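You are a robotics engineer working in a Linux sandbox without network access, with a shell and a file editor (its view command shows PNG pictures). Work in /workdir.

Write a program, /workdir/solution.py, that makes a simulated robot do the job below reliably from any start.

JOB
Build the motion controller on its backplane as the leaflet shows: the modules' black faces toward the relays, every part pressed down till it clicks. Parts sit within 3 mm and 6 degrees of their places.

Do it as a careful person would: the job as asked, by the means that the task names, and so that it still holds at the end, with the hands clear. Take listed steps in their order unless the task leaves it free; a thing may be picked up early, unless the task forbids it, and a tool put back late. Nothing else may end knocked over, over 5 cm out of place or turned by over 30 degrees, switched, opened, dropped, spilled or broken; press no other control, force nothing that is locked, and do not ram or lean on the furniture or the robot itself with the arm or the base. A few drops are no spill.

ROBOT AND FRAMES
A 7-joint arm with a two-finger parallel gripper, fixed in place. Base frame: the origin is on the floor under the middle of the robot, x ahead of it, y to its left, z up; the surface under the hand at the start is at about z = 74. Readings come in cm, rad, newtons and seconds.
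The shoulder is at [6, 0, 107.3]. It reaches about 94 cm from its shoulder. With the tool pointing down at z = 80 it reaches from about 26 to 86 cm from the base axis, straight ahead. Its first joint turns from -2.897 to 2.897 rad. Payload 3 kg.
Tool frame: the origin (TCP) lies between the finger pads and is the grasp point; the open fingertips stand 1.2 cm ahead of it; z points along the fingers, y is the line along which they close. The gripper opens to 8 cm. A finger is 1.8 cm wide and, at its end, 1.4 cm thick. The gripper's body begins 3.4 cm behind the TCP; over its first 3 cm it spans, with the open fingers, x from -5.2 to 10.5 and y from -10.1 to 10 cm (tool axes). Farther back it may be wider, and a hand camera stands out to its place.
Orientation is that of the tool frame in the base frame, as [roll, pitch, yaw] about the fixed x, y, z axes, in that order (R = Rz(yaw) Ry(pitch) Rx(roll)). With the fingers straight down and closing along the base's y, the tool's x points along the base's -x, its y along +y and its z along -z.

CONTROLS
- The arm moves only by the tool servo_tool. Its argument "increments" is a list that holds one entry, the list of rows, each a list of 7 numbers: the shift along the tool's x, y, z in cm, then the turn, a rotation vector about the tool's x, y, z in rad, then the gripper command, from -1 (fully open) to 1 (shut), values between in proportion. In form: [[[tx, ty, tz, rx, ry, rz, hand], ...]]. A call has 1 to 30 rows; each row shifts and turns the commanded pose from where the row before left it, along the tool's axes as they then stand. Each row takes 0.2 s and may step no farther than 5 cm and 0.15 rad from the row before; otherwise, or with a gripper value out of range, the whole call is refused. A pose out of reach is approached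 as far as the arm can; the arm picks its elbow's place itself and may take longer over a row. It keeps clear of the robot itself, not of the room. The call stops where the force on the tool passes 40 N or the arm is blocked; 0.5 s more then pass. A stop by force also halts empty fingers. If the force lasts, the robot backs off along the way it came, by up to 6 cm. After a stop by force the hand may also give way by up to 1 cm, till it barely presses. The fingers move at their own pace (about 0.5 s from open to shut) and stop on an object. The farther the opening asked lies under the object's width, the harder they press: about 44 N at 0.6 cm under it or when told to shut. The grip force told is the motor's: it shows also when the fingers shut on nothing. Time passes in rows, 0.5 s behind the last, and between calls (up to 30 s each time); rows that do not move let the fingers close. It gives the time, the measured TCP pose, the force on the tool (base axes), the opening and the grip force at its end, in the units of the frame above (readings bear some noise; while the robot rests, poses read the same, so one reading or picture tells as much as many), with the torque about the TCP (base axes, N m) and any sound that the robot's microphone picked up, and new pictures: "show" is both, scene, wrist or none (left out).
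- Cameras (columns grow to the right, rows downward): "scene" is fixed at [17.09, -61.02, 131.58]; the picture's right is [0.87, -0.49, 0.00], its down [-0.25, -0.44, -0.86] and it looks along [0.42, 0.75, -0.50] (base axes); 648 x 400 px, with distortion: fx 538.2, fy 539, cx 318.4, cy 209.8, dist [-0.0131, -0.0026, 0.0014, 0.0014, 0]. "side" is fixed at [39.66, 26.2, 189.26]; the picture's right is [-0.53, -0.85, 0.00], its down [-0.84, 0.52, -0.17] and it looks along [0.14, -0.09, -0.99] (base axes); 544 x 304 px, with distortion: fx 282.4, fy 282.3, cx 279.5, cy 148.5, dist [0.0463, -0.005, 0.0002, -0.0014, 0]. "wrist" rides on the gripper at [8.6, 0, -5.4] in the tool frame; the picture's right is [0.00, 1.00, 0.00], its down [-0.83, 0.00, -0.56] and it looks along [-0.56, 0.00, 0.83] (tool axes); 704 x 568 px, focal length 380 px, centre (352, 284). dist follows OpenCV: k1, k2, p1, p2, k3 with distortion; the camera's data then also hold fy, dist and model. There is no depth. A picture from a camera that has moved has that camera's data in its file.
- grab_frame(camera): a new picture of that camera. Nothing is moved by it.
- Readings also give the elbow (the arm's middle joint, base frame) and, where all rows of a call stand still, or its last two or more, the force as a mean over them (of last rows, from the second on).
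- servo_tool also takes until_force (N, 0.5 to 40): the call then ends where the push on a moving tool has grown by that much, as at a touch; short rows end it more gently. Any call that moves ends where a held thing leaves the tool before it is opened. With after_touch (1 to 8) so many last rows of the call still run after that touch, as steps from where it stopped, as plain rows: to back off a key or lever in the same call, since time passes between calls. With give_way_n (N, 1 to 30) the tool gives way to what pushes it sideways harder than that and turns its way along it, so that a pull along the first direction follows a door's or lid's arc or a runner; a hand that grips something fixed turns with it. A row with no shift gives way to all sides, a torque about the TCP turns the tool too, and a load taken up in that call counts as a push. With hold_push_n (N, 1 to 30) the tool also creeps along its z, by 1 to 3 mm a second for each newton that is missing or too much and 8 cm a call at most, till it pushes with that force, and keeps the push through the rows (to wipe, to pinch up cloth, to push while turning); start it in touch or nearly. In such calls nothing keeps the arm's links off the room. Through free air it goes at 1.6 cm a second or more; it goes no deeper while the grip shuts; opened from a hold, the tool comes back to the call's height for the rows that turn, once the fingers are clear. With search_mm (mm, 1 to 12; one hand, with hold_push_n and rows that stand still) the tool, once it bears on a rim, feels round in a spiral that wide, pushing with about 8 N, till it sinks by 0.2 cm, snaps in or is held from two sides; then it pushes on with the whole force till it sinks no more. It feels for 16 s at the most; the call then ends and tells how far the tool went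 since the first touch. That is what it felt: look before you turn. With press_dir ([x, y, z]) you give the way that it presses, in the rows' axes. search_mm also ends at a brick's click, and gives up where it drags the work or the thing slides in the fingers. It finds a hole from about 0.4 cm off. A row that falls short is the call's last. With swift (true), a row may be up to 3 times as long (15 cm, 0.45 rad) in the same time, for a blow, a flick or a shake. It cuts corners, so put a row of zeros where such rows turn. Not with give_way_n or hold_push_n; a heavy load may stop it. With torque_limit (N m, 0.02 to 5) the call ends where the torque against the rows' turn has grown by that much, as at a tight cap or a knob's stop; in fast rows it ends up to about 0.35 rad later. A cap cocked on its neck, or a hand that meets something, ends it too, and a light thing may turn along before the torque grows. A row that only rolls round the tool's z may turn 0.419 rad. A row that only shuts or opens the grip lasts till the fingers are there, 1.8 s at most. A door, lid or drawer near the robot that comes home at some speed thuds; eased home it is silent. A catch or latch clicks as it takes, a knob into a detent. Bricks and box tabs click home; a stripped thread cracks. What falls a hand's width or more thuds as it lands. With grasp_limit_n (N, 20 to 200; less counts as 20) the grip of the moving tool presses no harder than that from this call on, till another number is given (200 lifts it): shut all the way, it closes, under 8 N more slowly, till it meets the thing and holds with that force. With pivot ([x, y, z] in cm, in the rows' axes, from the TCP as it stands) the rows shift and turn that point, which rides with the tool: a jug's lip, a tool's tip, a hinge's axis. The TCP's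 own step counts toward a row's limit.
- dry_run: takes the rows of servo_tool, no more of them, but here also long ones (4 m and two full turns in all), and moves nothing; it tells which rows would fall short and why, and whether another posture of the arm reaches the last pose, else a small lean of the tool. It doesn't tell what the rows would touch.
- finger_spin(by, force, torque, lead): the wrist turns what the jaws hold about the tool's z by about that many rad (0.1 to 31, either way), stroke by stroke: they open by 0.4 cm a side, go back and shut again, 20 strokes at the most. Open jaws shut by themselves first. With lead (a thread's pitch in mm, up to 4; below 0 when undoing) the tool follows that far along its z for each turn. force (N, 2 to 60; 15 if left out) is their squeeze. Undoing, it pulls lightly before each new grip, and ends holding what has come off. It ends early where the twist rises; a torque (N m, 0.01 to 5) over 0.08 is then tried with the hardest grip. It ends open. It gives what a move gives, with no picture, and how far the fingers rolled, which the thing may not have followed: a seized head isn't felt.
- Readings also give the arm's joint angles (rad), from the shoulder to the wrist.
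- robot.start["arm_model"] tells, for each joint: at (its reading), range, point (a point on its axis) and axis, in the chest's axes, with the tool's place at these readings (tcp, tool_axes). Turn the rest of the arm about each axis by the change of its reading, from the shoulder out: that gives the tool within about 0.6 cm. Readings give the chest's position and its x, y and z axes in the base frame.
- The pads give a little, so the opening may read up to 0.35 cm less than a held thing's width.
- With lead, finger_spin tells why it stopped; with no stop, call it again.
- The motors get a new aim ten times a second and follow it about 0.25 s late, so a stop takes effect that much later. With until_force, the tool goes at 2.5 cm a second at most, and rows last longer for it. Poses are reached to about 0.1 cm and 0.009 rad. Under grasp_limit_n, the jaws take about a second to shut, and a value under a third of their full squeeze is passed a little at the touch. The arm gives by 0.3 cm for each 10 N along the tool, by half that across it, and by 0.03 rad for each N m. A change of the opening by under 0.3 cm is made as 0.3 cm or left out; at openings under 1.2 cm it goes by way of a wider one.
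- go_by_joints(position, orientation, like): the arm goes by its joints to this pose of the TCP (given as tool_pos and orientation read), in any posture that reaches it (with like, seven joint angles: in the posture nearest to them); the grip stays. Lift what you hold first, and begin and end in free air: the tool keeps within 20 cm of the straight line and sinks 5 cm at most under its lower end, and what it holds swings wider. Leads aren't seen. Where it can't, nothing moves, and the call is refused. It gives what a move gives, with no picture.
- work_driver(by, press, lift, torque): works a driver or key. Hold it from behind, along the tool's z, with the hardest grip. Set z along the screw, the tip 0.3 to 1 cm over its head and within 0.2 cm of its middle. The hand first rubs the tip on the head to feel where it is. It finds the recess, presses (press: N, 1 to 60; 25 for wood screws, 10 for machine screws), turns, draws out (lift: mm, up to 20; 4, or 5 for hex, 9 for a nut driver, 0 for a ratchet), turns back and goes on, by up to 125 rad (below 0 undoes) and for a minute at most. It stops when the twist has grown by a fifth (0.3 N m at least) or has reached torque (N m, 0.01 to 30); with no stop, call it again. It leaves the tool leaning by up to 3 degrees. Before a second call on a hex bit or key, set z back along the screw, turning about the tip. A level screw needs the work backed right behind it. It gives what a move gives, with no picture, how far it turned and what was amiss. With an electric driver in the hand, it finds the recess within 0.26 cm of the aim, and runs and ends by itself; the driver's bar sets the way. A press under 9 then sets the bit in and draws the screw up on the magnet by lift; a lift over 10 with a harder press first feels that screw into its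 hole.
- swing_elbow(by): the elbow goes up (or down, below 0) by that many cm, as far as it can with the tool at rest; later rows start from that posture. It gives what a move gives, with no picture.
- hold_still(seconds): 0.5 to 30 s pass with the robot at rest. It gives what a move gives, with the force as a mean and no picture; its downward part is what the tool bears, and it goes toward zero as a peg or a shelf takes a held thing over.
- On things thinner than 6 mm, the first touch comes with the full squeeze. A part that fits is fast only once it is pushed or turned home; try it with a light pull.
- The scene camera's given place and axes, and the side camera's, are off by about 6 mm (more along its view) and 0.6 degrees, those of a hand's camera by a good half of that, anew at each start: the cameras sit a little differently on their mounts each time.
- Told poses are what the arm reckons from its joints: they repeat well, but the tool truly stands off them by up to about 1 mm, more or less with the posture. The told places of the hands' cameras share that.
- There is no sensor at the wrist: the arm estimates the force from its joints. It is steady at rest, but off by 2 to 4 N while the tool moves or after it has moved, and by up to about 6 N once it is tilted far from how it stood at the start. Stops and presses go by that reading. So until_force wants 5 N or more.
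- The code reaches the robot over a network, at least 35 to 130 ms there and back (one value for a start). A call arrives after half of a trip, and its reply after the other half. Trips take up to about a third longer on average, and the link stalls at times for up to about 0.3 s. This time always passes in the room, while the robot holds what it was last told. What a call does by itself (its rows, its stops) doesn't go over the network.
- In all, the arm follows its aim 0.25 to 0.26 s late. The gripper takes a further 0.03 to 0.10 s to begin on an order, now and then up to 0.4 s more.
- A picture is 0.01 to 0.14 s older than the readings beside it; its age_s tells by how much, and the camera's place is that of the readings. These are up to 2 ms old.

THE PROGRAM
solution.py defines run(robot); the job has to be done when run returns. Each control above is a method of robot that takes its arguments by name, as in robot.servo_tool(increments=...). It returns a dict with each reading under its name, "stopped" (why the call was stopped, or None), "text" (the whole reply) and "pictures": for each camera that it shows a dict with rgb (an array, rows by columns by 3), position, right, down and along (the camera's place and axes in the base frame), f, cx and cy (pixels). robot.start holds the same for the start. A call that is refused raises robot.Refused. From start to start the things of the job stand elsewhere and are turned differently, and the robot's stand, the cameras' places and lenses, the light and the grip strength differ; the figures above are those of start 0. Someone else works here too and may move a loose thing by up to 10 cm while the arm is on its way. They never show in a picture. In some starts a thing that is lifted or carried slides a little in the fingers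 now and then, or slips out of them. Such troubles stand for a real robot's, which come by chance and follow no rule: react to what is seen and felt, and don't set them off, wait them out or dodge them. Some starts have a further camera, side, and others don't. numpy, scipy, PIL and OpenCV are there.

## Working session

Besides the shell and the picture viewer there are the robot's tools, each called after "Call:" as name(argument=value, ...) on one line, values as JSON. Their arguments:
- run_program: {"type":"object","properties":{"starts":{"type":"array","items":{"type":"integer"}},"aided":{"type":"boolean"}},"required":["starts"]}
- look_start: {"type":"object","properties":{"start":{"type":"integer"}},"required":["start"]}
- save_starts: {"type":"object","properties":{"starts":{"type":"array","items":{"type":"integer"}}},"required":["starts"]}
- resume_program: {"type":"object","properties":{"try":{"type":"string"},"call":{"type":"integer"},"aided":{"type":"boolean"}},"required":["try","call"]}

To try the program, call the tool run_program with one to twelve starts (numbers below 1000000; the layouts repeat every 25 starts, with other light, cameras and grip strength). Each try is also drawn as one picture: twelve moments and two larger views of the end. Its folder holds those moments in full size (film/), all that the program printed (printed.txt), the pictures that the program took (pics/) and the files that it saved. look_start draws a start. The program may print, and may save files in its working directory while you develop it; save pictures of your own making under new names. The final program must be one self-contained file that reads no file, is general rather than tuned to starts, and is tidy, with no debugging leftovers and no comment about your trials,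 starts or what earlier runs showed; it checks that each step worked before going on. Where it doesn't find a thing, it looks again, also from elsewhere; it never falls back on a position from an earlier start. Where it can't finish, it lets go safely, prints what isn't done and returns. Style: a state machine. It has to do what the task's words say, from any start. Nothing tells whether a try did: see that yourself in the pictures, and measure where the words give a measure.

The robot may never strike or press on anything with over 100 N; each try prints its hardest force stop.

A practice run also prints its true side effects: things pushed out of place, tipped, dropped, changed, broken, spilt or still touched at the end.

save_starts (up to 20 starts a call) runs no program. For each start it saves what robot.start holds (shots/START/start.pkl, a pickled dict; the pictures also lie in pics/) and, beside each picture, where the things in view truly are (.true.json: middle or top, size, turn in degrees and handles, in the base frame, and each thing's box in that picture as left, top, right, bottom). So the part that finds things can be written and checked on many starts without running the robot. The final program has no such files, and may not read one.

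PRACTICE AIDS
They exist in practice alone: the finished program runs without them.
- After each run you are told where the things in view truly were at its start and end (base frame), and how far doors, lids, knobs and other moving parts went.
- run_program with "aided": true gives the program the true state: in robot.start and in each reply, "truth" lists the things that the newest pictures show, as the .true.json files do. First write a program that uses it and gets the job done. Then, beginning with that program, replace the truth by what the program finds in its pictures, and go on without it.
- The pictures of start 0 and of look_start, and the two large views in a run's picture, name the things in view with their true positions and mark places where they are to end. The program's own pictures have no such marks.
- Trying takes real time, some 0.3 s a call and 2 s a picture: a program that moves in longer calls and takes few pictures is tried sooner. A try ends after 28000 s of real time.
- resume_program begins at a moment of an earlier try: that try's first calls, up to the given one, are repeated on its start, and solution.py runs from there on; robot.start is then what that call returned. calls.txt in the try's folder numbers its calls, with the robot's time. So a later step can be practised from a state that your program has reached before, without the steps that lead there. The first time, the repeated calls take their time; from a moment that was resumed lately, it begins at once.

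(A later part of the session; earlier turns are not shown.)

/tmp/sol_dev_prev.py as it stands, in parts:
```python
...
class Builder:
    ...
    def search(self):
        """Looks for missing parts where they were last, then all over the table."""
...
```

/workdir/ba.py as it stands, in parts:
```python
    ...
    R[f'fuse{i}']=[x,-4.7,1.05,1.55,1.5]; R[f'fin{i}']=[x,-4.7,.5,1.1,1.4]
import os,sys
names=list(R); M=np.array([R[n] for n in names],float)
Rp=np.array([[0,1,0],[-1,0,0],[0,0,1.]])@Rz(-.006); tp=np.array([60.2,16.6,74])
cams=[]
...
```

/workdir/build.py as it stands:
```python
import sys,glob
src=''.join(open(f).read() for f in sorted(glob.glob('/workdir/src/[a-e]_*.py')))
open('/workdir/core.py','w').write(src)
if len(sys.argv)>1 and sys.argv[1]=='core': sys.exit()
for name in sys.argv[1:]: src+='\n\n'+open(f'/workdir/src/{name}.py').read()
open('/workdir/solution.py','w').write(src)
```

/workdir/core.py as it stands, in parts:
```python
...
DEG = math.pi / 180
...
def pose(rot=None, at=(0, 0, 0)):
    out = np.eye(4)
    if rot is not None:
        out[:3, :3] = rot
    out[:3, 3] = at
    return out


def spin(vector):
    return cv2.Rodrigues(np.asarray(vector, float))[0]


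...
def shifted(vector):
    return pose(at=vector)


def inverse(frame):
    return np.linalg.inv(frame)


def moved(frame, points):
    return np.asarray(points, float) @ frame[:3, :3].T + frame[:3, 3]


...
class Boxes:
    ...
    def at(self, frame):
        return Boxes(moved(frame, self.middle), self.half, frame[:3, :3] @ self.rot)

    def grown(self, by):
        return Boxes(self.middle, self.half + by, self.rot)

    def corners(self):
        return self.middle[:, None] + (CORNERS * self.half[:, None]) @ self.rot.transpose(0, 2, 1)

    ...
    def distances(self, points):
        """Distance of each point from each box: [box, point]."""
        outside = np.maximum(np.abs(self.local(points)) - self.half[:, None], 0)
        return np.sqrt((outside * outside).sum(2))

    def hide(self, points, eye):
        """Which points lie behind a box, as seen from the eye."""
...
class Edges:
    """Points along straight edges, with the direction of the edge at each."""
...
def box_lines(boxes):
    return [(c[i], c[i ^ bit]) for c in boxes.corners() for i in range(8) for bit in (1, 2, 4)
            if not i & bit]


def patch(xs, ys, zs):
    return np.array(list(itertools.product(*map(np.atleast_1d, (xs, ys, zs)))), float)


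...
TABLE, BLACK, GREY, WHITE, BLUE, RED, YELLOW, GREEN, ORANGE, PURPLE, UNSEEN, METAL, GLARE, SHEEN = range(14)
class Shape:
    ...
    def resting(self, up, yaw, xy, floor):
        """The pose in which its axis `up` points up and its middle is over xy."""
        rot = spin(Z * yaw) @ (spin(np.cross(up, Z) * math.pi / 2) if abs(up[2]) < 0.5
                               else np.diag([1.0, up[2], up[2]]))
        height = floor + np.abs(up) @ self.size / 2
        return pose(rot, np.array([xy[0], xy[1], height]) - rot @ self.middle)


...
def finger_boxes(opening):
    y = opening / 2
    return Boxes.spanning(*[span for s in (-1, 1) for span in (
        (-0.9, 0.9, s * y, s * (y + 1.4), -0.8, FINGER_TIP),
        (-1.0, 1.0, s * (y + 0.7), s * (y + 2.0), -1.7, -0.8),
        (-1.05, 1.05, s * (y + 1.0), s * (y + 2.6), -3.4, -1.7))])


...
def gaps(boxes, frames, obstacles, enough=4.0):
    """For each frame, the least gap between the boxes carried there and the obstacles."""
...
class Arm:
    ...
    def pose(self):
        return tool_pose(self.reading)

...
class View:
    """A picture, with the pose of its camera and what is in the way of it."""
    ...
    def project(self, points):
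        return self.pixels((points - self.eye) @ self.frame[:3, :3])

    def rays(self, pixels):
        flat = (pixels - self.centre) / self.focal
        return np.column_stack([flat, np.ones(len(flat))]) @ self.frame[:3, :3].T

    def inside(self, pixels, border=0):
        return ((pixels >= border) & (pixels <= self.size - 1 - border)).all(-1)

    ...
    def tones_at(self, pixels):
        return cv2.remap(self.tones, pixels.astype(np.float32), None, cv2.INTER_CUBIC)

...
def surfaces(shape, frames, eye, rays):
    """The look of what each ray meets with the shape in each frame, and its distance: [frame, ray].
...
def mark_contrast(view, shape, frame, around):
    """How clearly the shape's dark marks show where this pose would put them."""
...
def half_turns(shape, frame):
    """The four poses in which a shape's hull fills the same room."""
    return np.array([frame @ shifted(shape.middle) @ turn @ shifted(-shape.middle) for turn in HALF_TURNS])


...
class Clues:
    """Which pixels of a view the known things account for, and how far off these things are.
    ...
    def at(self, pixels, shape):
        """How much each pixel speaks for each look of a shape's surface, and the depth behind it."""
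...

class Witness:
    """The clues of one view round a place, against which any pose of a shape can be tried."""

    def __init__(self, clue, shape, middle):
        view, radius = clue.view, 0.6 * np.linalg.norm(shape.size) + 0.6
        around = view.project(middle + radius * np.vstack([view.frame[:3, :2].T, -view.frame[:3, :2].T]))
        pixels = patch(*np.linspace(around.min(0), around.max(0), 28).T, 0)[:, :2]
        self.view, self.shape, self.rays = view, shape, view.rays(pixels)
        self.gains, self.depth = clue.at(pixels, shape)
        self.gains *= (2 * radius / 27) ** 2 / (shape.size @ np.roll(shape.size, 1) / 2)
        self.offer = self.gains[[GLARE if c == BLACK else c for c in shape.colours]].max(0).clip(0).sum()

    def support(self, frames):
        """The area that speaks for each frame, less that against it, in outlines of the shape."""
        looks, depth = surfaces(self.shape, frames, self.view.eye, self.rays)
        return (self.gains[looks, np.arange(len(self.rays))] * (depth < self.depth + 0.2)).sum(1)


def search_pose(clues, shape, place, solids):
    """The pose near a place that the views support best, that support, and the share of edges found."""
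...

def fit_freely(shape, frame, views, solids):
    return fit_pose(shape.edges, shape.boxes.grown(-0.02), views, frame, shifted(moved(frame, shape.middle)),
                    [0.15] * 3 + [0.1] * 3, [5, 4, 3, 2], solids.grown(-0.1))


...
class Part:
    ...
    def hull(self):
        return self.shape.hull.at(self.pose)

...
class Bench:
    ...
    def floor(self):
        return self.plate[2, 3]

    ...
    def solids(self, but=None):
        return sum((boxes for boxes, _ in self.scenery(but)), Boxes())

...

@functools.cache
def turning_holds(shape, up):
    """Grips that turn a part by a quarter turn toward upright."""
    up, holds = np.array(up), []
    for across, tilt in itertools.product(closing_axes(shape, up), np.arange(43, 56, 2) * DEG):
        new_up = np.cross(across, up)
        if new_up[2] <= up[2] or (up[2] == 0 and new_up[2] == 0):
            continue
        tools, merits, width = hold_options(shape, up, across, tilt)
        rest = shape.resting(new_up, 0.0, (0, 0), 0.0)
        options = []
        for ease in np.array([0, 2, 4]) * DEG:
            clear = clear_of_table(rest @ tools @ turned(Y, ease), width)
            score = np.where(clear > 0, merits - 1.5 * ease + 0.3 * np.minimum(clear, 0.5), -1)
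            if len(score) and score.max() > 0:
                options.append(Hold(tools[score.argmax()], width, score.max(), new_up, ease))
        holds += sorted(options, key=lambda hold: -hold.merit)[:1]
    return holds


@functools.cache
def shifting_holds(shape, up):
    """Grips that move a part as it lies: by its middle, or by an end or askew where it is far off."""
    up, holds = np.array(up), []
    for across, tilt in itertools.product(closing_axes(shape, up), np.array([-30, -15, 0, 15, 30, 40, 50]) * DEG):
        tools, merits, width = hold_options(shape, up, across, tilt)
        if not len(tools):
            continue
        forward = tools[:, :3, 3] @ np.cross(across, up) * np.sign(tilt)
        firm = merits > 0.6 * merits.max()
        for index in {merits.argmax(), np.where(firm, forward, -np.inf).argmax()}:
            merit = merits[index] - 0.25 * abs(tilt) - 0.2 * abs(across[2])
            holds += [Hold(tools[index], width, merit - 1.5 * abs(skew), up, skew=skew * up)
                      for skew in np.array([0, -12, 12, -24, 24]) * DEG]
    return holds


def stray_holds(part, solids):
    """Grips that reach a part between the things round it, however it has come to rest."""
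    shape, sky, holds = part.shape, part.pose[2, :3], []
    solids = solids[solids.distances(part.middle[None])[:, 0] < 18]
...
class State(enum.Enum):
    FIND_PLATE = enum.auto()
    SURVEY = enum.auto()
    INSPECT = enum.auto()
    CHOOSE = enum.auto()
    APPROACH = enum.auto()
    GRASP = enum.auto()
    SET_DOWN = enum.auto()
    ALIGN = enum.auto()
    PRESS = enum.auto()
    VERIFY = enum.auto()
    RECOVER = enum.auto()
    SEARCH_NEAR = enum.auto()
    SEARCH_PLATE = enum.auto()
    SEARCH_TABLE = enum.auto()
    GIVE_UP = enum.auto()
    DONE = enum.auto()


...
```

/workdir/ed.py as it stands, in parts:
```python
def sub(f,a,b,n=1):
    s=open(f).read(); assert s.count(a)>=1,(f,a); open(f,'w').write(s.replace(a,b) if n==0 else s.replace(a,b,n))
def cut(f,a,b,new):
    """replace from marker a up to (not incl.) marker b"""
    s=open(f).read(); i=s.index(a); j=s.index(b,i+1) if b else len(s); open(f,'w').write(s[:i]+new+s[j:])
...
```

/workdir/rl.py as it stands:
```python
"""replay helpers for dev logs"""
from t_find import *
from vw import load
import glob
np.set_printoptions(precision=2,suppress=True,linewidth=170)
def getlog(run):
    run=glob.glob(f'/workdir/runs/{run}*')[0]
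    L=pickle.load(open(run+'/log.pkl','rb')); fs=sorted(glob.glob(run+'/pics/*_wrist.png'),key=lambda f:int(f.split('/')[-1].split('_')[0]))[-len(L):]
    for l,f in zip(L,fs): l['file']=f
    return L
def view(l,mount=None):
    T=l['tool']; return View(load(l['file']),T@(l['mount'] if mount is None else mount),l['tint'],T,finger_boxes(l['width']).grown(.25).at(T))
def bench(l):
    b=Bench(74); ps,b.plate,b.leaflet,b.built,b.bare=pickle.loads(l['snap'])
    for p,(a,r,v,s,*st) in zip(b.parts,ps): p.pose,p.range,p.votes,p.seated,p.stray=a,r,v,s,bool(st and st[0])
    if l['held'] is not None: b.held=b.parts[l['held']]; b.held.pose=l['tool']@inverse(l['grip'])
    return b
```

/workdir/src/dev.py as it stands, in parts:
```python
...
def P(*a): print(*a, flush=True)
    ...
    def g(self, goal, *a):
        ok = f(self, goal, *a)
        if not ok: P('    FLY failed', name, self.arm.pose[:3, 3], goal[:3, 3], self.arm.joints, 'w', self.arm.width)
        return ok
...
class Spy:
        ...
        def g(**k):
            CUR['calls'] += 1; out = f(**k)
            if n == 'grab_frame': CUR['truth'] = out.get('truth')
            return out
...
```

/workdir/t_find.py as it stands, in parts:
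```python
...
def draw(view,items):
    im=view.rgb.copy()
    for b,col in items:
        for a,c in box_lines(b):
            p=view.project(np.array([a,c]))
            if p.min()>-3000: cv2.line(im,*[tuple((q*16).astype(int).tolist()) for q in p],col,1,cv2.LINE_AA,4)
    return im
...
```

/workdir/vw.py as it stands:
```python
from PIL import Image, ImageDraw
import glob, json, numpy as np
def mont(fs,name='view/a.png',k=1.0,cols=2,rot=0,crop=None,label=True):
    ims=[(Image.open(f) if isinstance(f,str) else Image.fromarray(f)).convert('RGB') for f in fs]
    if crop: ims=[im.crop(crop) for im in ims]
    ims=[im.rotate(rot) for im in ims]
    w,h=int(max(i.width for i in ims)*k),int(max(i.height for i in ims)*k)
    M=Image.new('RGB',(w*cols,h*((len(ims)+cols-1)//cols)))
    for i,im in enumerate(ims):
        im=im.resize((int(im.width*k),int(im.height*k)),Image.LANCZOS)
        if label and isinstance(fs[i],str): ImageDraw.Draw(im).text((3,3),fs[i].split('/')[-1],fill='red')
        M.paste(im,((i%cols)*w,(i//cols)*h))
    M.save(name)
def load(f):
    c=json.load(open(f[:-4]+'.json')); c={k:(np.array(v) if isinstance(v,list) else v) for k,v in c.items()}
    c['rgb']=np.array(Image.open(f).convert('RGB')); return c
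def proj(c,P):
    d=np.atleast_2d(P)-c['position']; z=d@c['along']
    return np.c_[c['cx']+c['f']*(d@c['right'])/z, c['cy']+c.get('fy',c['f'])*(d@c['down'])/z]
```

```bash
cd /workdir && cat > /tmp/a.py <<'E'
from rl import *
from collections import defaultdict
def contrasts(view, shape, frame, around, marks):
    out=[]
    for dark, plain, normal in marks:
        way = view.eye - moved(frame, dark.mean(0))
        facing = way @ frame[:3, :3] @ normal / np.linalg.norm(way)
        points = moved(frame, np.vstack([dark, plain]))
        pixels = view.project(points)
        shown = view.inside(pixels) & ~(around + view.fingers).hide(points, view.eye)
        c=None
        if facing > 0.15 and shown.mean() > 0.6:
            light = np.where(shown, np.log(np.abs(view.tones_at(pixels[None])[0]).max(1) + 0.03), np.nan)
            if shown[:len(dark)].any() and shown[len(dark):].any():
                c = (np.nanmean(light[len(dark):]) - np.nanmean(light[:len(dark)]),facing,np.linalg.norm(way))
        out.append(c)
    return out
R=defaultdict(list)
for run in ('015_start40','015_start42','015_start39','015_start43','012_start28','012_start31','012_start33'):
    L=getlog(run)
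    for l in L:
        if l['state'] not in ('INSPECT','VERIFY','SEARCH_PLATE'): continue
        b=bench(l)
        if not 0<b.built<=6: continue
        v=view(l)
        for p in b.parts[:b.built]:
            s=b.solids(p).grown(-.1); sh=p.shape
            marks=list(sh.marks)+[(patch([-.2,.2],[-.8,0,.8],6.7),patch([-.8,.8],[1.8,2.,2.3],6.7),Z)]
            for k,t in enumerate(half_turns(sh,p.pose)):
                for j,c in enumerate(contrasts(v,sh,t,s,marks)):
                    if c: R[sh.name[:5],max(j,1),k].append(c[0])
for key in sorted(R):
    if key[2]==0: print(key[:2],'true n%d'%len(R[key]),np.percentile(R[key],[2,20,50,90]),' wrong',[np.percentile(R[key[:2]+(k,)],[10,50,95]).round(2).tolist() for k in (1,2,3) if R.get(key[:2]+(k,))])
E
./py /tmp/a.py
```

```text
('axis ', 1) true n13 [-0.04 -0.    0.02  0.1 ]  wrong [[-0.07, -0.0, 0.0], [-0.07, -0.0, 0.0], [-0.01, 0.02, 0.12]]
('axis ', 2) true n4 [0.25 0.25 0.29 0.37]  wrong [[-0.21, -0.17, -0.17]]
('axis ', 3) true n19 [0.35 0.55 0.6  0.68]  wrong [[-0.68, -0.6, -0.5]]
('axis ', 4) true n19 [0.18 0.44 0.57 0.84]  wrong [[-0.04, 0.19, 0.52]]
('input', 1) true n14 [-0.01 -0.    0.05  0.19]  wrong [[-0.03, 0.0, 0.04], [-0.03, 0.0, 0.04], [-0.01, 0.05, 0.23]]
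('input', 2) true n13 [0.06 0.53 0.59 0.72]  wrong [[0.1, 0.1, 0.1], [-0.35, -0.31, -0.13], [-0.12, -0.12, -0.12]]
('input', 3) true n70 [0.37 0.59 0.79 0.92]  wrong [[-0.92, -0.79, -0.41]]
('input', 4) true n70 [0.39 0.57 0.7  0.96]  wrong [[0.1, 0.26, 0.5]]
('outpu', 1) true n7 [0.01 0.03 0.08 0.27]  wrong [[-0.02, -0.01, -0.01], [-0.02, -0.01, -0.01], [0.01, 0.08, 0.28]]
('outpu', 2) true n5 [0.5  0.52 0.57 0.65]  wrong [[-0.33, -0.29, -0.23]]
('outpu', 3) true n37 [0.29 0.6  0.73 0.83]  wrong [[-0.83, -0.73, -0.3]]
('outpu', 4) true n37 [0.3  0.54 0.67 0.83]  wrong [[0.06, 0.28, 0.46]]
('proce', 1) true n11 [-0.02 -0.01  0.01  0.33]  wrong [[-0.02, 0.0, 0.01], [-0.02, 0.0, 0.01], [-0.02, 0.01, 0.36]]
('proce', 2) true n14 [-0.16  0.25  0.35  0.44]  wrong [[0.08, 0.09, 0.16], [-0.25, -0.19, 0.0], [-0.18, -0.12, -0.1]]
('proce', 3) true n85 [0.13 0.36 0.52 0.63]  wrong [[-0.63, -0.52, -0.16]]
('proce', 4) true n86 [0.27 0.37 0.59 0.75]  wrong [[0.03, 0.24, 0.48]]
('safet', 1) true n13 [-0.03 -0.02 -0.    0.25]  wrong [[-0.05, -0.02, 0.0], [-0.05, -0.02, 0.0], [-0.02, -0.0, 0.3]]
('safet', 2) true n4 [0.61 0.62 0.65 0.72]  wrong [[-0.39, -0.35, -0.29]]
('safet', 3) true n26 [0.37 0.77 0.82 0.98]  wrong [[-0.98, -0.82, -0.4]]
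('safet', 4) true n26 [0.15 0.37 0.64 0.91]  wrong [[-0.07, 0.17, 0.43]]
('suppl', 1) true n70 [-0.07 -0.03 -0.    0.07]  wrong [[-0.09, 0.0, 0.02], [-0.09, 0.0, 0.02], [-0.04, -0.0, 0.11]]
('suppl', 2) true n22 [-0.13  0.08  0.31  0.44]  wrong [[0.08, 0.11, 0.13], [-0.23, -0.18, 0.08], [-0.17, -0.14, -0.12]]
('suppl', 3) true n115 [0.29 0.5  0.6  0.7 ]  wrong [[-0.7, -0.6, -0.32]]
('suppl', 4) true n112 [0.53 0.68 0.79 0.91]  wrong [[0.26, 0.4, 0.62]]
```

```bash
cd /workdir && cat > t_cases.py <<'E'
"""benchmark of search_pose on the pickled cases: t_cases.py [pattern ...]"""
from rl import *
import sys,time,core,re
from multiprocessing import Pool
cv2.setNumThreads(1)
def loadcase(f):
    c=pickle.load(open(f,'rb')); b=bench(dict(snap=c['snap'],held=None)); part=b.parts[c['part']]; CL=[]
    for k in c['clues']:
        o=Clues.__new__(Clues); T=k['tool']
        o.view=View(load(k['file']),k['frame'],k['tint'],T,finger_boxes(k['width']).grown(.25).at(T)); s=o.view.labels.shape
        o.depth=k['depth'].astype(np.float32); o.explained,o.unchanged=(np.unpackbits(k[n])[:s[0]*s[1]].reshape(s)>0 for n in ('ex','un')); CL.append(o)
    return c,b,part,CL
def errors(c,shape,f):
    t=c['truth']; z=shape.hull.at(f).corners()[0,:,2]; dz=c['plate'][2,3]-74
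    e=np.linalg.norm(moved(f,shape.middle)-t['centre']-Z*dz); a=abs(np.degrees(np.arccos(np.clip(f[2,2],-1,1)))-t['tilt'])
    h=abs(np.ptp(z)-np.ptp(t['foot_top_z']))
    return e,a,h
def one(f):
    c,b,part,CL=loadcase(f); sh=part.shape; t=time.process_time()
    out=core.search_pose(CL,sh,c['place'],b.solids(part)); t=time.process_time()-t; fr=out[0]
    if fr is None: return c['name'],sh.name,None,'none',[]
    ok=None; txt='sup %.2f sh %.2f'%out[1:3]+' sky %s %.1fs'%(fr[2,:3],t)
    if c['truth']:
        e,a,h=errors(c,sh,fr); ok=e<.3 and a<9 and h<.35; txt+=' err %.2f %.0f h%.2f'%(e,a,h)
    m=moved(fr,sh.middle); ims=[]
    for cl in sorted(CL,key=lambda k:np.linalg.norm(k.view.eye-m))[:3]:
        v=cl.view; r=int(380/np.linalg.norm(v.eye-m)*(max(sh.size)*.8+.6)); p=np.clip(v.project(m).astype(int),r,v.size-r)
        im=draw(v,[(sh.boxes.at(fr),(0,255,255))])[p[1]-r:p[1]+r,p[0]-r:p[0]+r]; raw=v.rgb[p[1]-r:p[1]+r,p[0]-r:p[0]+r]
        ims+=[cv2.resize(x,(200,200),interpolation=cv2.INTER_CUBIC) for x in (raw,im)]
    return c['name'],sh.name,ok,txt,ims
def main(pats,quiet=False):
    fs=[f for f in sorted(glob.glob('cases/*.pkl')) if not pats or any(re.search(p,f) for p in pats)]
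    with Pool(2) as P: R=P.map(one,fs,1)
    for n,s,ok,txt,_ in R:
        if not (quiet and ok): print({True:'ok ',False:'BAD',None:'---'}[ok if ok is None else bool(ok)],n[:3]+n[9:],s[:9],txt)
    print('good',sum(bool(r[2]) for r in R),'of',sum(r[2] is not None for r in R))
    G=[r[3].split() for r in R if r[2]]
    if G: print('good sup',np.percentile([float(g[1]) for g in G],[0,10,50]),'share',np.percentile([float(g[3]) for g in G],[0,10,50]))
    pickle.dump({r[0]:r[4] for r in R},open('/tmp/caseims.pkl','wb'))
if __name__=='__main__': main([a for a in sys.argv[1:] if a!='-q'],'-q' in sys.argv)
E
cat > cv.py <<'E'
import pickle,sys,re
from vw import mont
D=pickle.load(open('/tmp/caseims.pkl','rb'))
mont([im for p in sys.argv[1:] for k in D if re.search(p,k) for im in D[k]],cols=6)
E
export OMP_NUM_THREADS=1 OPENBLAS_NUM_THREADS=1; time ./py t_cases.py -q
```

```text
BAD 01530_00 processor sup 0.46 sh 0.40 sky [-0.64  0.09  0.76] 0.4s err 1.81 50 h4.02
BAD 01530_02 processor sup 0.25 sh 0.63 sky [-0.01 -1.    0.02] 0.6s err 0.90 83 h1.59
BAD 01530_03 processor sup 0.28 sh 0.52 sky [-1.   -0.06  0.  ] 0.6s err 0.41 82 h2.79
BAD 01530_04 processor sup 0.21 sh 0.62 sky [-1.   -0.08  0.02] 0.6s err 0.17 81 h2.55
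BAD 01530_05 processor sup 0.18 sh 0.71 sky [-0.01 -0.99 -0.14] 0.5s err 0.89 90 h1.21
BAD 01530_06 processor sup 0.19 sh 0.51 sky [-0.99 -0.1  -0.09] 0.6s err 0.33 87 h1.98
BAD 01530_07 processor sup 0.27 sh 0.69 sky [ 0.   -0.99 -0.15] 0.5s err 0.88 91 h1.14
BAD 01530_08 processor sup 0.24 sh 0.54 sky [ 0.99 -0.11  0.07] 0.5s err 0.68 72 h2.34
BAD 01530_09 processor sup 0.23 sh 0.53 sky [-1.   -0.09 -0.01] 0.5s err 0.44 76 h2.88
BAD 01530_10 processor sup 0.20 sh 0.52 sky [ 0.99  0.07 -0.13] 0.6s err 0.58 83 h2.21
BAD 01530_11 processor sup 0.20 sh 0.47 sky [0.99 0.03 0.11] 0.5s err 0.59 70 h2.53
BAD 01530_12 processor sup 0.19 sh 0.53 sky [-1.    0.05 -0.01] 0.5s err 0.22 76 h3.09
BAD 01530_13 processor sup 0.27 sh 0.59 sky [-0.    0.77  0.64] 0.6s err 0.53 36 h0.64
BAD 01539_00 processor sup 0.30 sh 0.61 sky [ 0.02 -0.98 -0.21] 0.5s err 0.03 102 h0.09
BAD 01539_01 processor sup 0.20 sh 0.49 sky [-0.01 -0.33 -0.94] 0.5s err 0.86 161 h1.44
BAD 01539_03 processor sup 0.24 sh 0.43 sky [-0.09 -0.61  0.79] 0.5s err 1.20 38 h2.28
BAD 01539_04 processor sup 0.19 sh 0.40 sky [ 0.1  -0.5   0.86] 0.5s err 1.20 31 h2.21
BAD 01539_05 processor sup 0.25 sh 0.69 sky [0.   0.08 1.  ] 0.6s err 0.25 5 h0.44
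BAD 01539_07 relay sup 0.55 sh 0.61 sky [-0.6   0.12  0.79] 0.9s err 0.72 52 h1.30
BAD 01539_09 relay sup 0.45 sh 0.60 sky [-0.47  0.2   0.86] 0.6s err 0.81 59 h1.51
BAD 01539_10 relay sup 0.56 sh 0.65 sky [-0.63  0.08  0.77] 1.1s err 0.59 51 h1.17
BAD 01539_11 relay sup 0.58 sh 0.65 sky [-0.66  0.05  0.75] 1.0s err 0.69 49 h1.07
BAD 01539_13 relay sup 0.46 sh 0.58 sky [-0.55  0.07  0.83] 0.7s err 0.76 56 h1.21
BAD 01539_14 relay sup 0.55 sh 0.62 sky [-0.61  0.18  0.77] 1.0s err 0.77 51 h1.40
BAD 01539_15 relay sup 0.51 sh 0.62 sky [-0.63  0.07  0.77] 1.1s err 0.63 51 h1.16
BAD 01539_17 relay sup 0.44 sh 0.61 sky [-0.62 -0.06  0.78] 0.7s err 0.71 51 h1.14
BAD 01539_18 relay sup 0.57 sh 0.63 sky [-0.62  0.04  0.78] 1.2s err 0.57 52 h1.08
BAD 01539_19 relay sup 0.43 sh 0.68 sky [-0.63 -0.02  0.78] 0.8s err 0.72 51 h1.03
BAD 01540_01 memory bl sup 0.46 sh 0.55 sky [-0.69  0.11  0.71] 1.0s err 0.57 45 h0.37
BAD 01540_02 memory bl sup 0.41 sh 0.70 sky [-0.14 -0.12  0.98] 0.9s err 0.26 11 h0.35
BAD 01540_03 white ter sup 0.35 sh 0.71 sky [ 0.86 -0.02  0.51] 0.9s err 0.23 31 h1.27
BAD 01541_01 processor sup 0.45 sh 0.46 sky [ 0.09 -0.97 -0.24] 0.6s err 0.39 76 h0.51
BAD 01541_06 memory bl sup 0.31 sh 0.52 sky [-0.08  0.31  0.95] 0.9s err 0.75 73 h1.22
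BAD 01543_01 processor sup 0.27 sh 0.49 sky [-0.02 -0.96 -0.29] 0.5s err 0.68 93 h1.03
BAD 01543_02 processor sup 0.36 sh 0.47 sky [-0.19 -0.9  -0.4 ] 0.6s err 0.36 100 h0.16
--- 01543_05 input mod sup 0.17 sh 0.36 sky [ 0.47 -0.12  0.88] 0.5s
--- 01543_06 input mod sup 0.01 sh 0.27 sky [-0.08 -0.89  0.45] 0.5s
BAD 01543_07 memory bl sup 0.48 sh 0.48 sky [-0.57  0.46  0.68] 0.9s err 0.17 43 h1.17
BAD 01543_08 memory bl sup 0.47 sh 0.40 sky [0.6  0.54 0.59] 0.9s err 0.84 36 h1.12
--- 01543_09 memory bl sup -0.26 sh 0.05 sky [ 0.59 -0.49 -0.64] 0.9s
BAD 01543_10 memory bl sup 0.44 sh 0.35 sky [ 0.63 -0.43  0.65] 0.9s err 1.16 40 h1.11
BAD 01543_11 memory bl sup 0.43 sh 0.39 sky [-0.41  0.68  0.61] 1.1s err 0.87 37 h1.16
--- 01543_12 memory bl sup -0.20 sh 0.37 sky [ 0.65  0.32 -0.69] 0.9s
BAD 01543_13 memory bl sup 0.39 sh 0.40 sky [0.4  0.57 0.72] 1.0s err 0.88 46 h1.24
BAD 01543_14 memory bl sup 0.47 sh 0.46 sky [-0.62  0.5   0.61] 1.0s err 0.17 38 h1.12
--- 01543_15 memory bl sup -0.52 sh 0.09 sky [ 0.44 -0.5  -0.74] 0.9s
BAD 01543_16 memory bl sup 0.43 sh 0.40 sky [-0.65 -0.69  0.32] 0.9s err 0.88 19 h0.73
BAD 01543_17 memory bl sup 0.43 sh 0.39 sky [-0.67  0.39  0.63] 1.0s err 1.17 39 h1.04
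--- 01543_18 memory bl sup -0.31 sh 0.40 sky [-0.48  0.06  0.88] 0.7s
BAD 01543_19 memory bl sup 0.43 sh 0.38 sky [ 0.65 -0.26  0.71] 0.9s err 0.72 45 h0.99
BAD 01543_20 memory bl sup 0.38 sh 0.46 sky [-0.7  -0.41  0.58] 1.0s err 0.67 35 h0.99
--- 01543_21 memory bl sup -0.42 sh 0.13 sky [ 0.63 -0.68 -0.38] 0.9s
good 25 of 70
good sup [0.35 0.5  0.69] share [0.48 0.72 0.86]
real	0m41.386s
user	1m9.761s
sys	0m11.204s
```

```bash
cd /workdir && ./py cv.py 30_03 39_01 39_10 43_07 43_01 41_06
```

```text
(no output)
```

View /workdir/view/a.png

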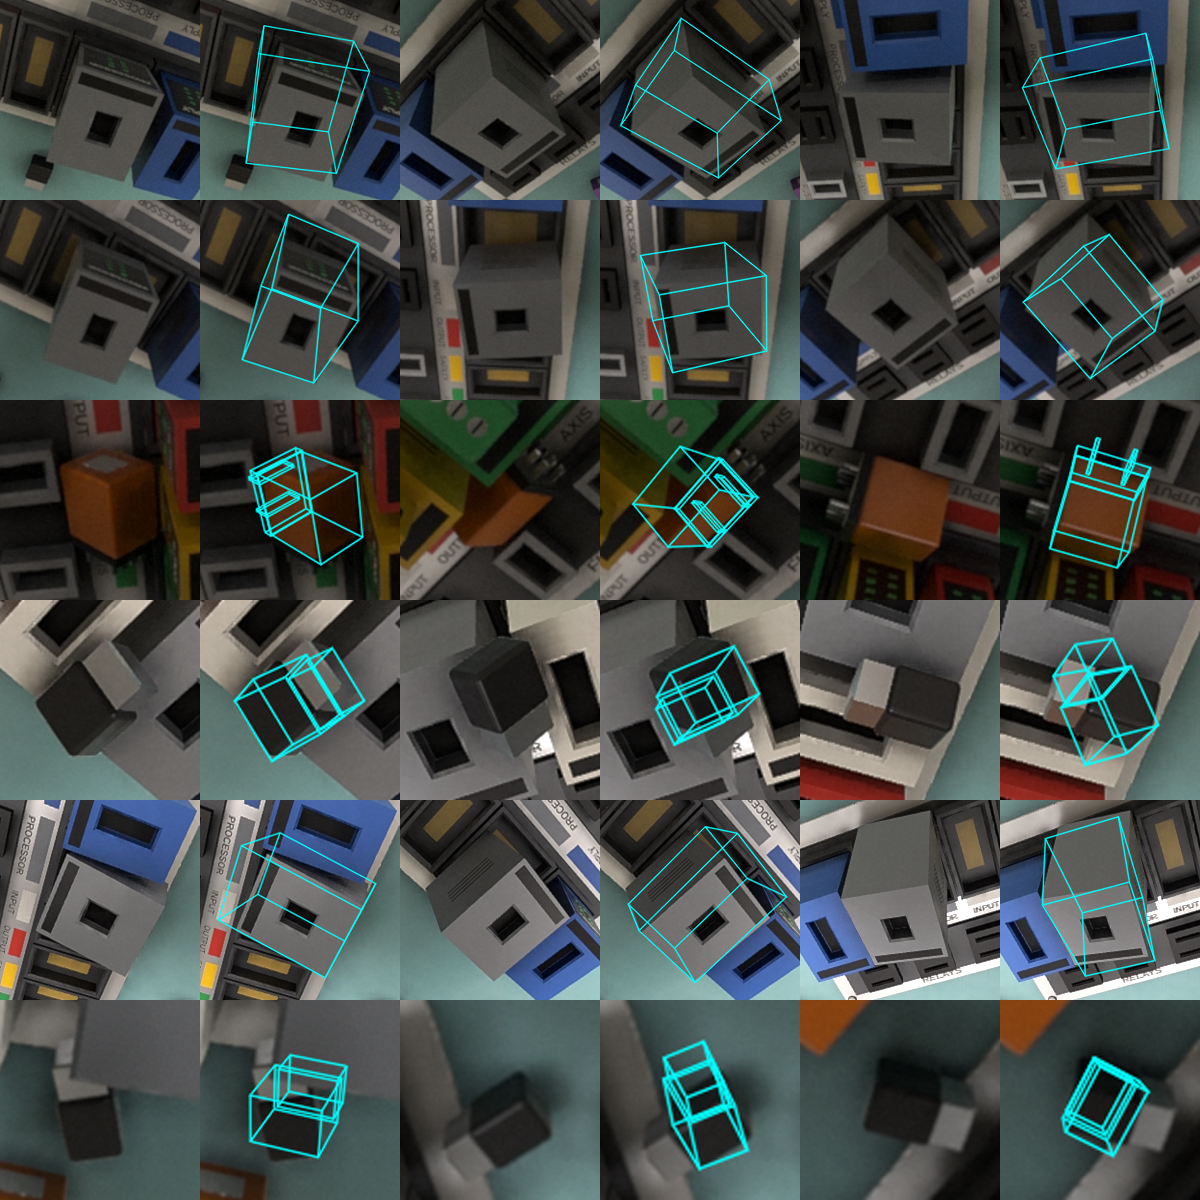

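```bash
cd /workdir && cat ed.py && cp -r src /tmp/src_ctx3 && cat > /tmp/e.py <<'E'
from ed import *
cut(C,'class Witness:','def fit_freely','''@functools.cache
def sight_table(shape):
    """A few points on a shape's edges, directions to look from, and which points show from each."""
    edges = Edges(box_lines(shape.boxes[np.array(shape.colours) != UNSEEN]), max(shape.size) / 5)
    sides = patch(*[np.linspace(-1, 1, 6)] * 3)
    sides /= np.linalg.norm(sides, axis=1, keepdims=True)
    shown = [~shape.boxes.grown(-0.02).hide(edges.points, shape.middle + 25 * side) for side in sides]
    return edges, sides, np.array(shown)


def edge_distances(tones, ignored):
    """For each of a fan of directions, how far each pixel is from an edge that runs that way."""
    slopes = np.array([cv2.Sobel(tones, cv2.CV_32F, *order, scale=500) for order in ((1, 0), (0, 1))])
    across, down = np.take_along_axis(slopes, (slopes ** 2).sum(0).argmax(2)[None, ..., None], 3)[..., 0]
    edges = (cv2.Canny(across.astype(np.int16), down.astype(np.int16), LO, HI, L2gradient=True) > 0) & ~ignored
    angle = np.arctan2(across, -down)
    return np.array([cv2.distanceTransform(np.uint8(~edges | (np.abs(np.sin(angle - way)) > 0.3)), cv2.DIST_L2, 3)
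                     for way in (np.arange(12) + 0.5) * math.pi / 12])

LO, HI = 12, 24


class Witness:
    """The clues of one view round a place, against which any pose of a shape can be tried."""

    def __init__(self, clue, shape, middle):
        view, radius = clue.view, 0.6 * np.linalg.norm(shape.size) + 0.6
        around = view.project(middle + radius * np.vstack([view.frame[:3, :2].T, -view.frame[:3, :2].T]))
        pixels = patch(*np.linspace(around.min(0), around.max(0), 28).T, 0)[:, :2]
        self.view, self.shape, self.rays = view, shape, view.rays(pixels)
        self.gains, self.depth = clue.at(pixels, shape)
        self.gains *= (2 * radius / 27) ** 2 / (shape.size @ np.roll(shape.size, 1) / 2)
        self.offer = self.gains[[GLARE if c == BLACK else c for c in shape.colours]].max(0).clip(0).sum()
        self.corner, far = np.clip([around.min(0), around.max(0) + 1], 0, view.size).astype(int)
        crop = np.s_[self.corner[1]:far[1], self.corner[0]:far[0]]
        self.distances = (edge_distances(view.tones[crop], clue.unchanged[crop])
                          * np.linalg.norm(middle - view.eye) / view.focal[0])
        self.free = np.where(view.labels[crop] == UNSEEN, 0, clue.depth[crop])

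    def support(self, frames):
        """The area that speaks for each frame, less that against it, in outlines of the shape."""
        looks, depth = surfaces(self.shape, frames, self.view.eye, self.rays)
        return (self.gains[looks, np.arange(len(self.rays))] * (depth < self.depth + 0.2)).sum(1)

    def outline(self, frames, play):
        """For each frame, how well the shape's edges lie on edges of the picture, to within some play."""
        edges, sides, shown = sight_table(self.shape)
        local = inverse(self.view.frame) @ frames
        back = local[:, :3, :3].transpose(0, 2, 1)
        points, ways = edges.points @ back + local[:, None, :3, 3], edges.ways @ back
        shown = shown[((moved(local, self.shape.middle) if 0 else (local[:, :3, :3] @ self.shape.middle + local[:, :3, 3]))[:, None] @ local[:, :3, :3] @ -sides.T)[:, 0].argmax(1)]
        along = ways[..., :2] - ways[..., 2:] * points[..., :2] / points[..., 2:]
        way = np.floor(np.arctan2(along[..., 1], along[..., 0]) * 12 / math.pi).astype(int) % 12
        pixels = np.rint(self.view.pixels(points)).astype(int) - self.corner
        inside = np.clip(pixels, 0, np.array(self.free.shape[::-1]) - 1)
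        u, v = np.moveaxis(inside, -1, 0)
        weight = np.minimum(np.linalg.norm(along, axis=2), 1) * shown
        seen = (pixels == inside).all(2) & (np.linalg.norm(points, axis=2) < self.free[v, u] + 0.3)
        match = 1 / (1 + (self.distances[way, v, u] / play) ** 2)
        return (weight * seen * (match - CH)).sum(1) / weight.sum(1)

CH, WE = 0.4, 2.0
ROUNDS = ((150, 10, 1.0), (100, 12, 0.8), (60, 16, 0.65), (40, 20, 0.5), (30, 20, 0.4), (20, 24, 0.3), (14, 30, 0.2), (8, 30, 0.15))


def search_pose(clues, shape, place, solids):
    """The pose near a place that the views support best, that support, and the share of edges found."""
    witnesses = [Witness(clue, shape, place) for clue in clues if clue.view.inside(clue.view.project(place))]
    witnesses = sorted(witnesses, key=lambda w: -min(w.offer, 0.6) / np.linalg.norm(w.view.eye - place))[:5]
    if len(witnesses) < 2:
        return None, 0.0, 0.0
    solids = solids[solids.distances(place[None])[:, 0] < max(shape.size) + 2]
    chance, size = np.random.default_rng(0), max(shape.size)

    def merits(frames, play):
        gap = gaps(shape.boxes[-1], frames, solids, 1.0)
        return (np.mean([w.support(frames) + WE * w.outline(frames, play) for w in witnesses], 0) + 0.4 * np.minimum(gap + 0.05, 0)
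                - 0.2 * np.maximum(gaps(shape.hull, frames, solids, 2.0) - 0.15, 0))

    def scattered(frames, count, shift, turn):
        frames = np.repeat(frames @ shifted(shape.middle), count, 0)
        shaken = (np.arange(len(frames)) % count > 0)[:, None]
        frames[:, :3, :3] @= Rotation.from_rotvec(shaken * chance.normal(0, turn, (len(frames), 3))).as_matrix()
        frames[:, :3, 3] += shaken * chance.normal(0, shift, (len(frames), 3))
        return frames @ shifted(-shape.middle)

    flat = np.array([pose(shape.resting(up, yaw, (0, 0), 0)[:3, :3], place) @ shifted(-shape.middle)
                     for up in (X, Y, Z, -Z) for yaw in np.arange(0, 360, 10) * DEG])
    frames = np.vstack([scattered(flat, 12, 0.12 * size, 0.05), scattered(flat[:1], 1500, 0.12 * size, 3.0)])
    scores = merits(frames, 0.1 * size)
    for keep, count, spread in ROUNDS:
        trials = scattered(frames[np.argsort(-scores)[:keep]], count, 0.07 * size * spread, 0.16 * spread)
        scores = merits(trials, 0.08 * size * spread + 0.03).reshape(keep, count)
        frames, scores = trials[np.arange(keep) * count + scores.argmax(1)], scores.max(1)
    views = [witness.view for witness in witnesses]
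    fits = [fit_freely(shape, frame, views, solids) for frame in frames]
    fitted = np.array([frame for frame, _ in fits])
    scores = merits(fitted, 0.08)
    best = np.argmax(scores + [share for _, share in fits])
    turns = half_turns(shape, fits[best][0])
    marks = [sum(mark_contrast(view, shape, turn, solids.grown(-0.1)) for view in views) for turn in turns]
    return turns[np.argmax(marks) if shape.keyed else 0], scores[best], fits[best][1]


''')
E
./py /tmp/e.py && python3 build.py core && export OMP_NUM_THREADS=1 OPENBLAS_NUM_THREADS=1; time ./py t_cases.py -q
```

```text
def sub(f,a,b,n=1):
    s=open(f).read(); assert s.count(a)>=1,(f,a); open(f,'w').write(s.replace(a,b) if n==0 else s.replace(a,b,n))
def cut(f,a,b,new):
    """replace from marker a up to (not incl.) marker b"""
    s=open(f).read(); i=s.index(a); j=s.index(b,i+1) if b else len(s); open(f,'w').write(s[:i]+new+s[j:])
A,B,C,D,E,V=['/workdir/src/'+n+'.py' for n in ('a_model','b_arm','c_vision','d_plan','e_machine','dev')]
BAD 01530_00 processor sup 0.51 sh 0.43 sky [0.89 0.13 0.43] 1.6s err 1.86 26 h3.13
BAD 01530_02 processor sup 0.51 sh 0.72 sky [-0.01 -0.99 -0.1 ] 2.2s err 0.79 90 h1.10
BAD 01530_03 processor sup 0.65 sh 0.75 sky [-0.01 -0.99 -0.15] 2.1s err 0.90 91 h1.11
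BAD 01530_04 processor sup 0.42 sh 0.64 sky [-0.02 -0.99 -0.1 ] 2.1s err 1.05 88 h1.36
BAD 01530_05 processor sup 0.39 sh 0.69 sky [ 0.09 -0.99 -0.12] 2.1s err 0.95 89 h0.95
BAD 01530_06 processor sup 0.49 sh 0.70 sky [ 0.01 -0.99  0.15] 2.2s err 0.88 73 h1.10
BAD 01530_07 processor sup 0.43 sh 0.62 sky [-0.99 -0.02 -0.13] 2.1s err 0.18 90 h2.16
BAD 01530_08 processor sup 0.37 sh 0.63 sky [ 0.98 -0.04  0.19] 2.2s err 0.36 65 h1.99
BAD 01530_09 processor sup 0.34 sh 0.65 sky [-1.    0.   -0.03] 2.1s err 0.25 78 h3.20
BAD 01530_10 processor sup 0.49 sh 0.72 sky [-0.01 -0.97 -0.24] 2.2s err 0.89 90 h0.92
BAD 01530_11 processor sup 0.33 sh 0.56 sky [-1.    0.02 -0.03] 2.1s err 0.36 78 h3.10
BAD 01530_12 processor sup 0.48 sh 0.58 sky [ 0.01 -0.98 -0.21] 2.1s err 0.96 88 h1.06
BAD 01530_13 processor sup 0.43 sh 0.60 sky [-1.    0.01 -0.02] 2.1s err 0.35 77 h3.22
BAD 01539_00 processor sup 0.49 sh 0.74 sky [-0.01  0.09  1.  ] 2.1s err 0.35 5 h0.49
BAD 01539_19 relay sup 0.60 sh 0.68 sky [ 0.93 -0.37  0.  ] 2.0s err 0.15 0 h0.51
BAD 01541_04 output mo sup 0.88 sh 0.41 sky [-1.   -0.    0.01] 2.1s err 0.20 3 h3.29
--- 01543_05 input mod sup -0.24 sh 0.51 sky [0.5  0.87 0.05] 1.9s
--- 01543_06 input mod sup -0.29 sh 0.34 sky [ 0.24 -0.94  0.22] 1.9s
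--- 01543_09 memory bl sup -0.75 sh 0.12 sky [ 0.64  0.65 -0.4 ] 3.3s
--- 01543_12 memory bl sup -0.48 sh 0.35 sky [-0.01  0.07 -1.  ] 3.3s
--- 01543_15 memory bl sup -0.68 sh 0.16 sky [-0.55 -0.23  0.8 ] 3.4s
--- 01543_18 memory bl sup -0.37 sh 0.38 sky [0.87 0.09 0.48] 2.7s
--- 01543_21 memory bl sup -0.54 sh 0.42 sky [-0.1  -0.24 -0.96] 3.2s
good 54 of 70
good sup [0.57 0.82 0.99] share [0.66 0.81 0.85]
real	1m56.216s
user	3m25.115s
sys	0m20.561s
```

```bash
cd /workdir && cat > /tmp/a.py <<'E'
from t_cases import *
ims=[]
for n in ('015_start30_03','015_start30_10','015_start39_00'):
    c,b,part,CL=loadcase(f'cases/{n}.pkl'); sh=part.shape; S=b.solids(part); place=c['place']
    W=[Witness(k,sh,place) for k in CL]; W=sorted(W,key=lambda w:-min(w.offer,.6)/np.linalg.norm(w.view.eye-place))[:5]
    V=[w.view for w in W]
    best=[]
    for yaw in (0,10,-10,20,-20):
      for ax in (X,-X,Y,-Y):
        f=pose(b.plate[:3,:3]@spin(Z*yaw*DEG)@spin(ax*c['truth']['tilt']*DEG),c['truth']['centre'])@shifted(-sh.middle)
        f,s=fit_freely(sh,f,V,S); best.append((s,f))
    s,f=max(best,key=lambda x:x[0]); g=search_pose(CL,sh,place,S)[0]
    print(n,'place off',np.linalg.norm(place-c['truth']['centre']),[round(np.linalg.norm(v.eye-place)) for v in V])
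    for name,h in (('true',f),('found',g)):
        print(' ',name,errors(c,sh,h),'share %.2f'%fit_freely(sh,h,V,S)[1],'sup',np.array([w.support(h[None])[0] for w in W]),'out',np.array([w.outline(h[None],.08)[0] for w in W]),'gap',gaps(sh.boxes[-1],h[None],S,1.0))
    for w in W[:3]:
        v=w.view; hh,ww=w.free.shape; x,y=w.corner; k=[k for k in CL if k.view is v][0]
        ims+=[cv2.resize(a,(200,200),interpolation=cv2.INTER_AREA) for a in (draw(v,[(sh.boxes.at(f),(0,255,255))])[y:y+hh,x:x+ww],np.dstack([np.uint8(255*(w.distances.min(0)==0))]*3))]
    for w in W[:3]:
        v=w.view; hh,ww=w.free.shape; x,y=w.corner; k=[k for k in CL if k.view is v][0]
        ims+=[cv2.resize(a,(200,200),interpolation=cv2.INTER_AREA) for a in (PAL[v.labels][y:y+hh,x:x+ww],np.dstack([np.uint8(255*~k.explained)]*3)[y:y+hh,x:x+ww])]
mont(ims,cols=6)
E
./py /tmp/a.py
```

```text
015_start30_03 place off 1.8204421627592207 [21, 21, 21, 30, 31]
  true (np.float64(0.04055723655003309), np.float64(0.6301849916258817), np.float64(0.047243337271083874)) share 0.88 sup [0.43 0.31 0.27 0.34 0.21] out [0.28 0.23 0.22 0.19 0.18] gap [-0.06]
  found (np.float64(0.8997983023664291), np.float64(90.8258415428738), np.float64(1.1069175964700833)) share 0.76 sup [0.41 0.31 0.27 0.33 0.2 ] out [0.24 0.18 0.24 0.05 0.16] gap [0.05]
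015_start30_10 place off 1.3111144807986492 [29, 21, 21, 30, 21]
  true (np.float64(0.07066632276700635), np.float64(0.36641236510544495), np.float64(0.012710099120525342)) share 0.91 sup [0.4  0.27 0.17 0.22 0.1 ] out [0.19 0.35 0.29 0.2  0.29] gap [-0.09]
  found (np.float64(0.8903348755568243), np.float64(89.77287455515233), np.float64(0.9189995114235927)) share 0.70 sup [0.38 0.26 0.13 0.21 0.1 ] out [0.17 0.21 0.16 0.13 0.18] gap [-0.22]
015_start39_00 place off 2.900333543230624 [27, 25, 26, 21, 26]
  true (np.float64(0.05332833115562456), np.float64(0.19762762044806956), np.float64(0.022638434955055686)) share 0.89 sup [0.49 0.3  0.31 0.22 0.19] out [0.02 0.3  0.18 0.37 0.23] gap [0.1]
  found (np.float64(0.3497755498959561), np.float64(5.062516613587088), np.float64(0.49251282149721476)) share 0.74 sup [0.49 0.3  0.31 0.21 0.19] out [0.09 0.1  0.04 0.29 0.17] gap [-0.27]
```

View /workdir/view/a.png

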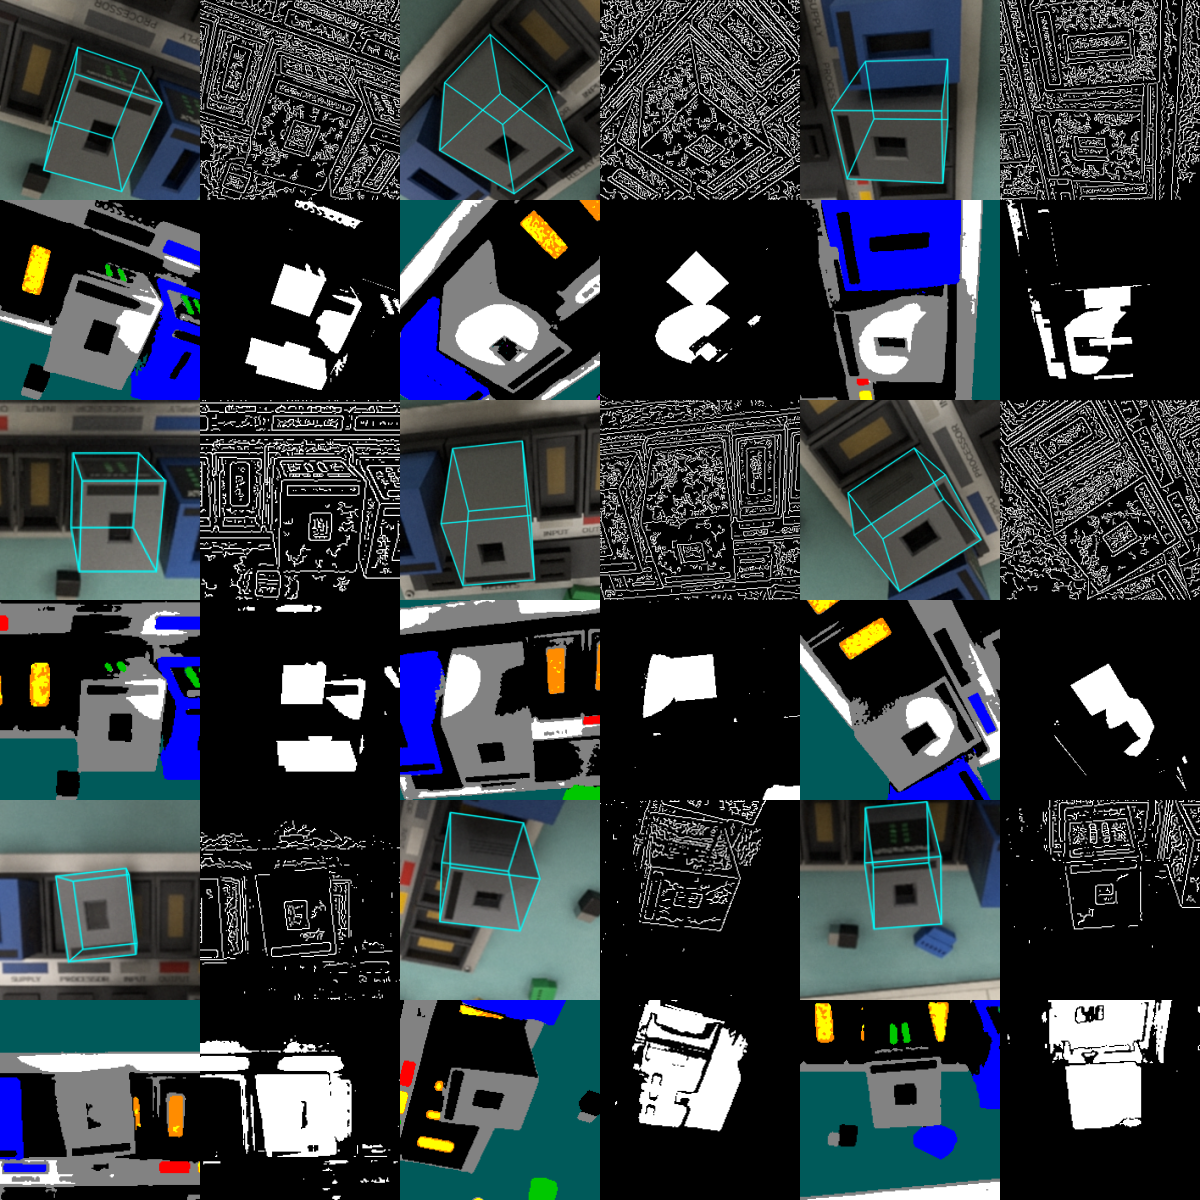

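```bash
cd /workdir && cat > /tmp/e.py <<'E'
from ed import *
sub(C,'LO, HI = 12, 24','import os\nEV=lambda n,d: float(os.environ.get(n,d))\nLO, HI, SC, GP = EV("LO",25), EV("HI",60), EV("SC",.15), EV("GP",1)')
sub(C,'0.4 * np.minimum(gap + 0.05, 0)','0.4 * np.minimum(gap + GP * play, 0)')
sub(C,'- 0.15, 0))\n\n    def scattered','- 0.1 - GP * play, 0))\n\n    def scattered')
sub(C,'scattered(flat, 12, 0.12 * size, 0.05), scattered(flat[:1], 1500, 0.12 * size, 3.0)','scattered(flat, 14, SC * size, 0.08), scattered(flat[:1], 1500, SC * size, 3.0)')
sub(C,'CH, WE = 0.4, 2.0','CH, WE = EV("CH",.3), EV("WE",2)')
E
./py /tmp/e.py && python3 build.py core && export OMP_NUM_THREADS=1 OPENBLAS_NUM_THREADS=1; H='30_0[2-9] 30_1[0-3] 39_0[0145] 39_1[39] 41_0[146] 43_0[127]'; for e in "LO=25 HI=60" "LO=40 HI=100" "LO=25 HI=60 WE=4" "LO=60 HI=120 WE=3"; do echo $e; env $e ./py t_cases.py -q $H | tail -2; done
```

```text
LO=25 HI=60
good 17 of 24
good sup [0.63 0.77 0.97] share [0.81 0.81 0.86]
LO=40 HI=100
good 17 of 24
good sup [0.63 0.67 0.91] share [0.78 0.82 0.86]
LO=25 HI=60 WE=4
good 17 of 24
good sup [1.21 1.31 1.6 ] share [0.81 0.82 0.86]
LO=60 HI=120 WE=3
good 17 of 24
good sup [0.84 0.92 1.15] share [0.8  0.83 0.87]
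```

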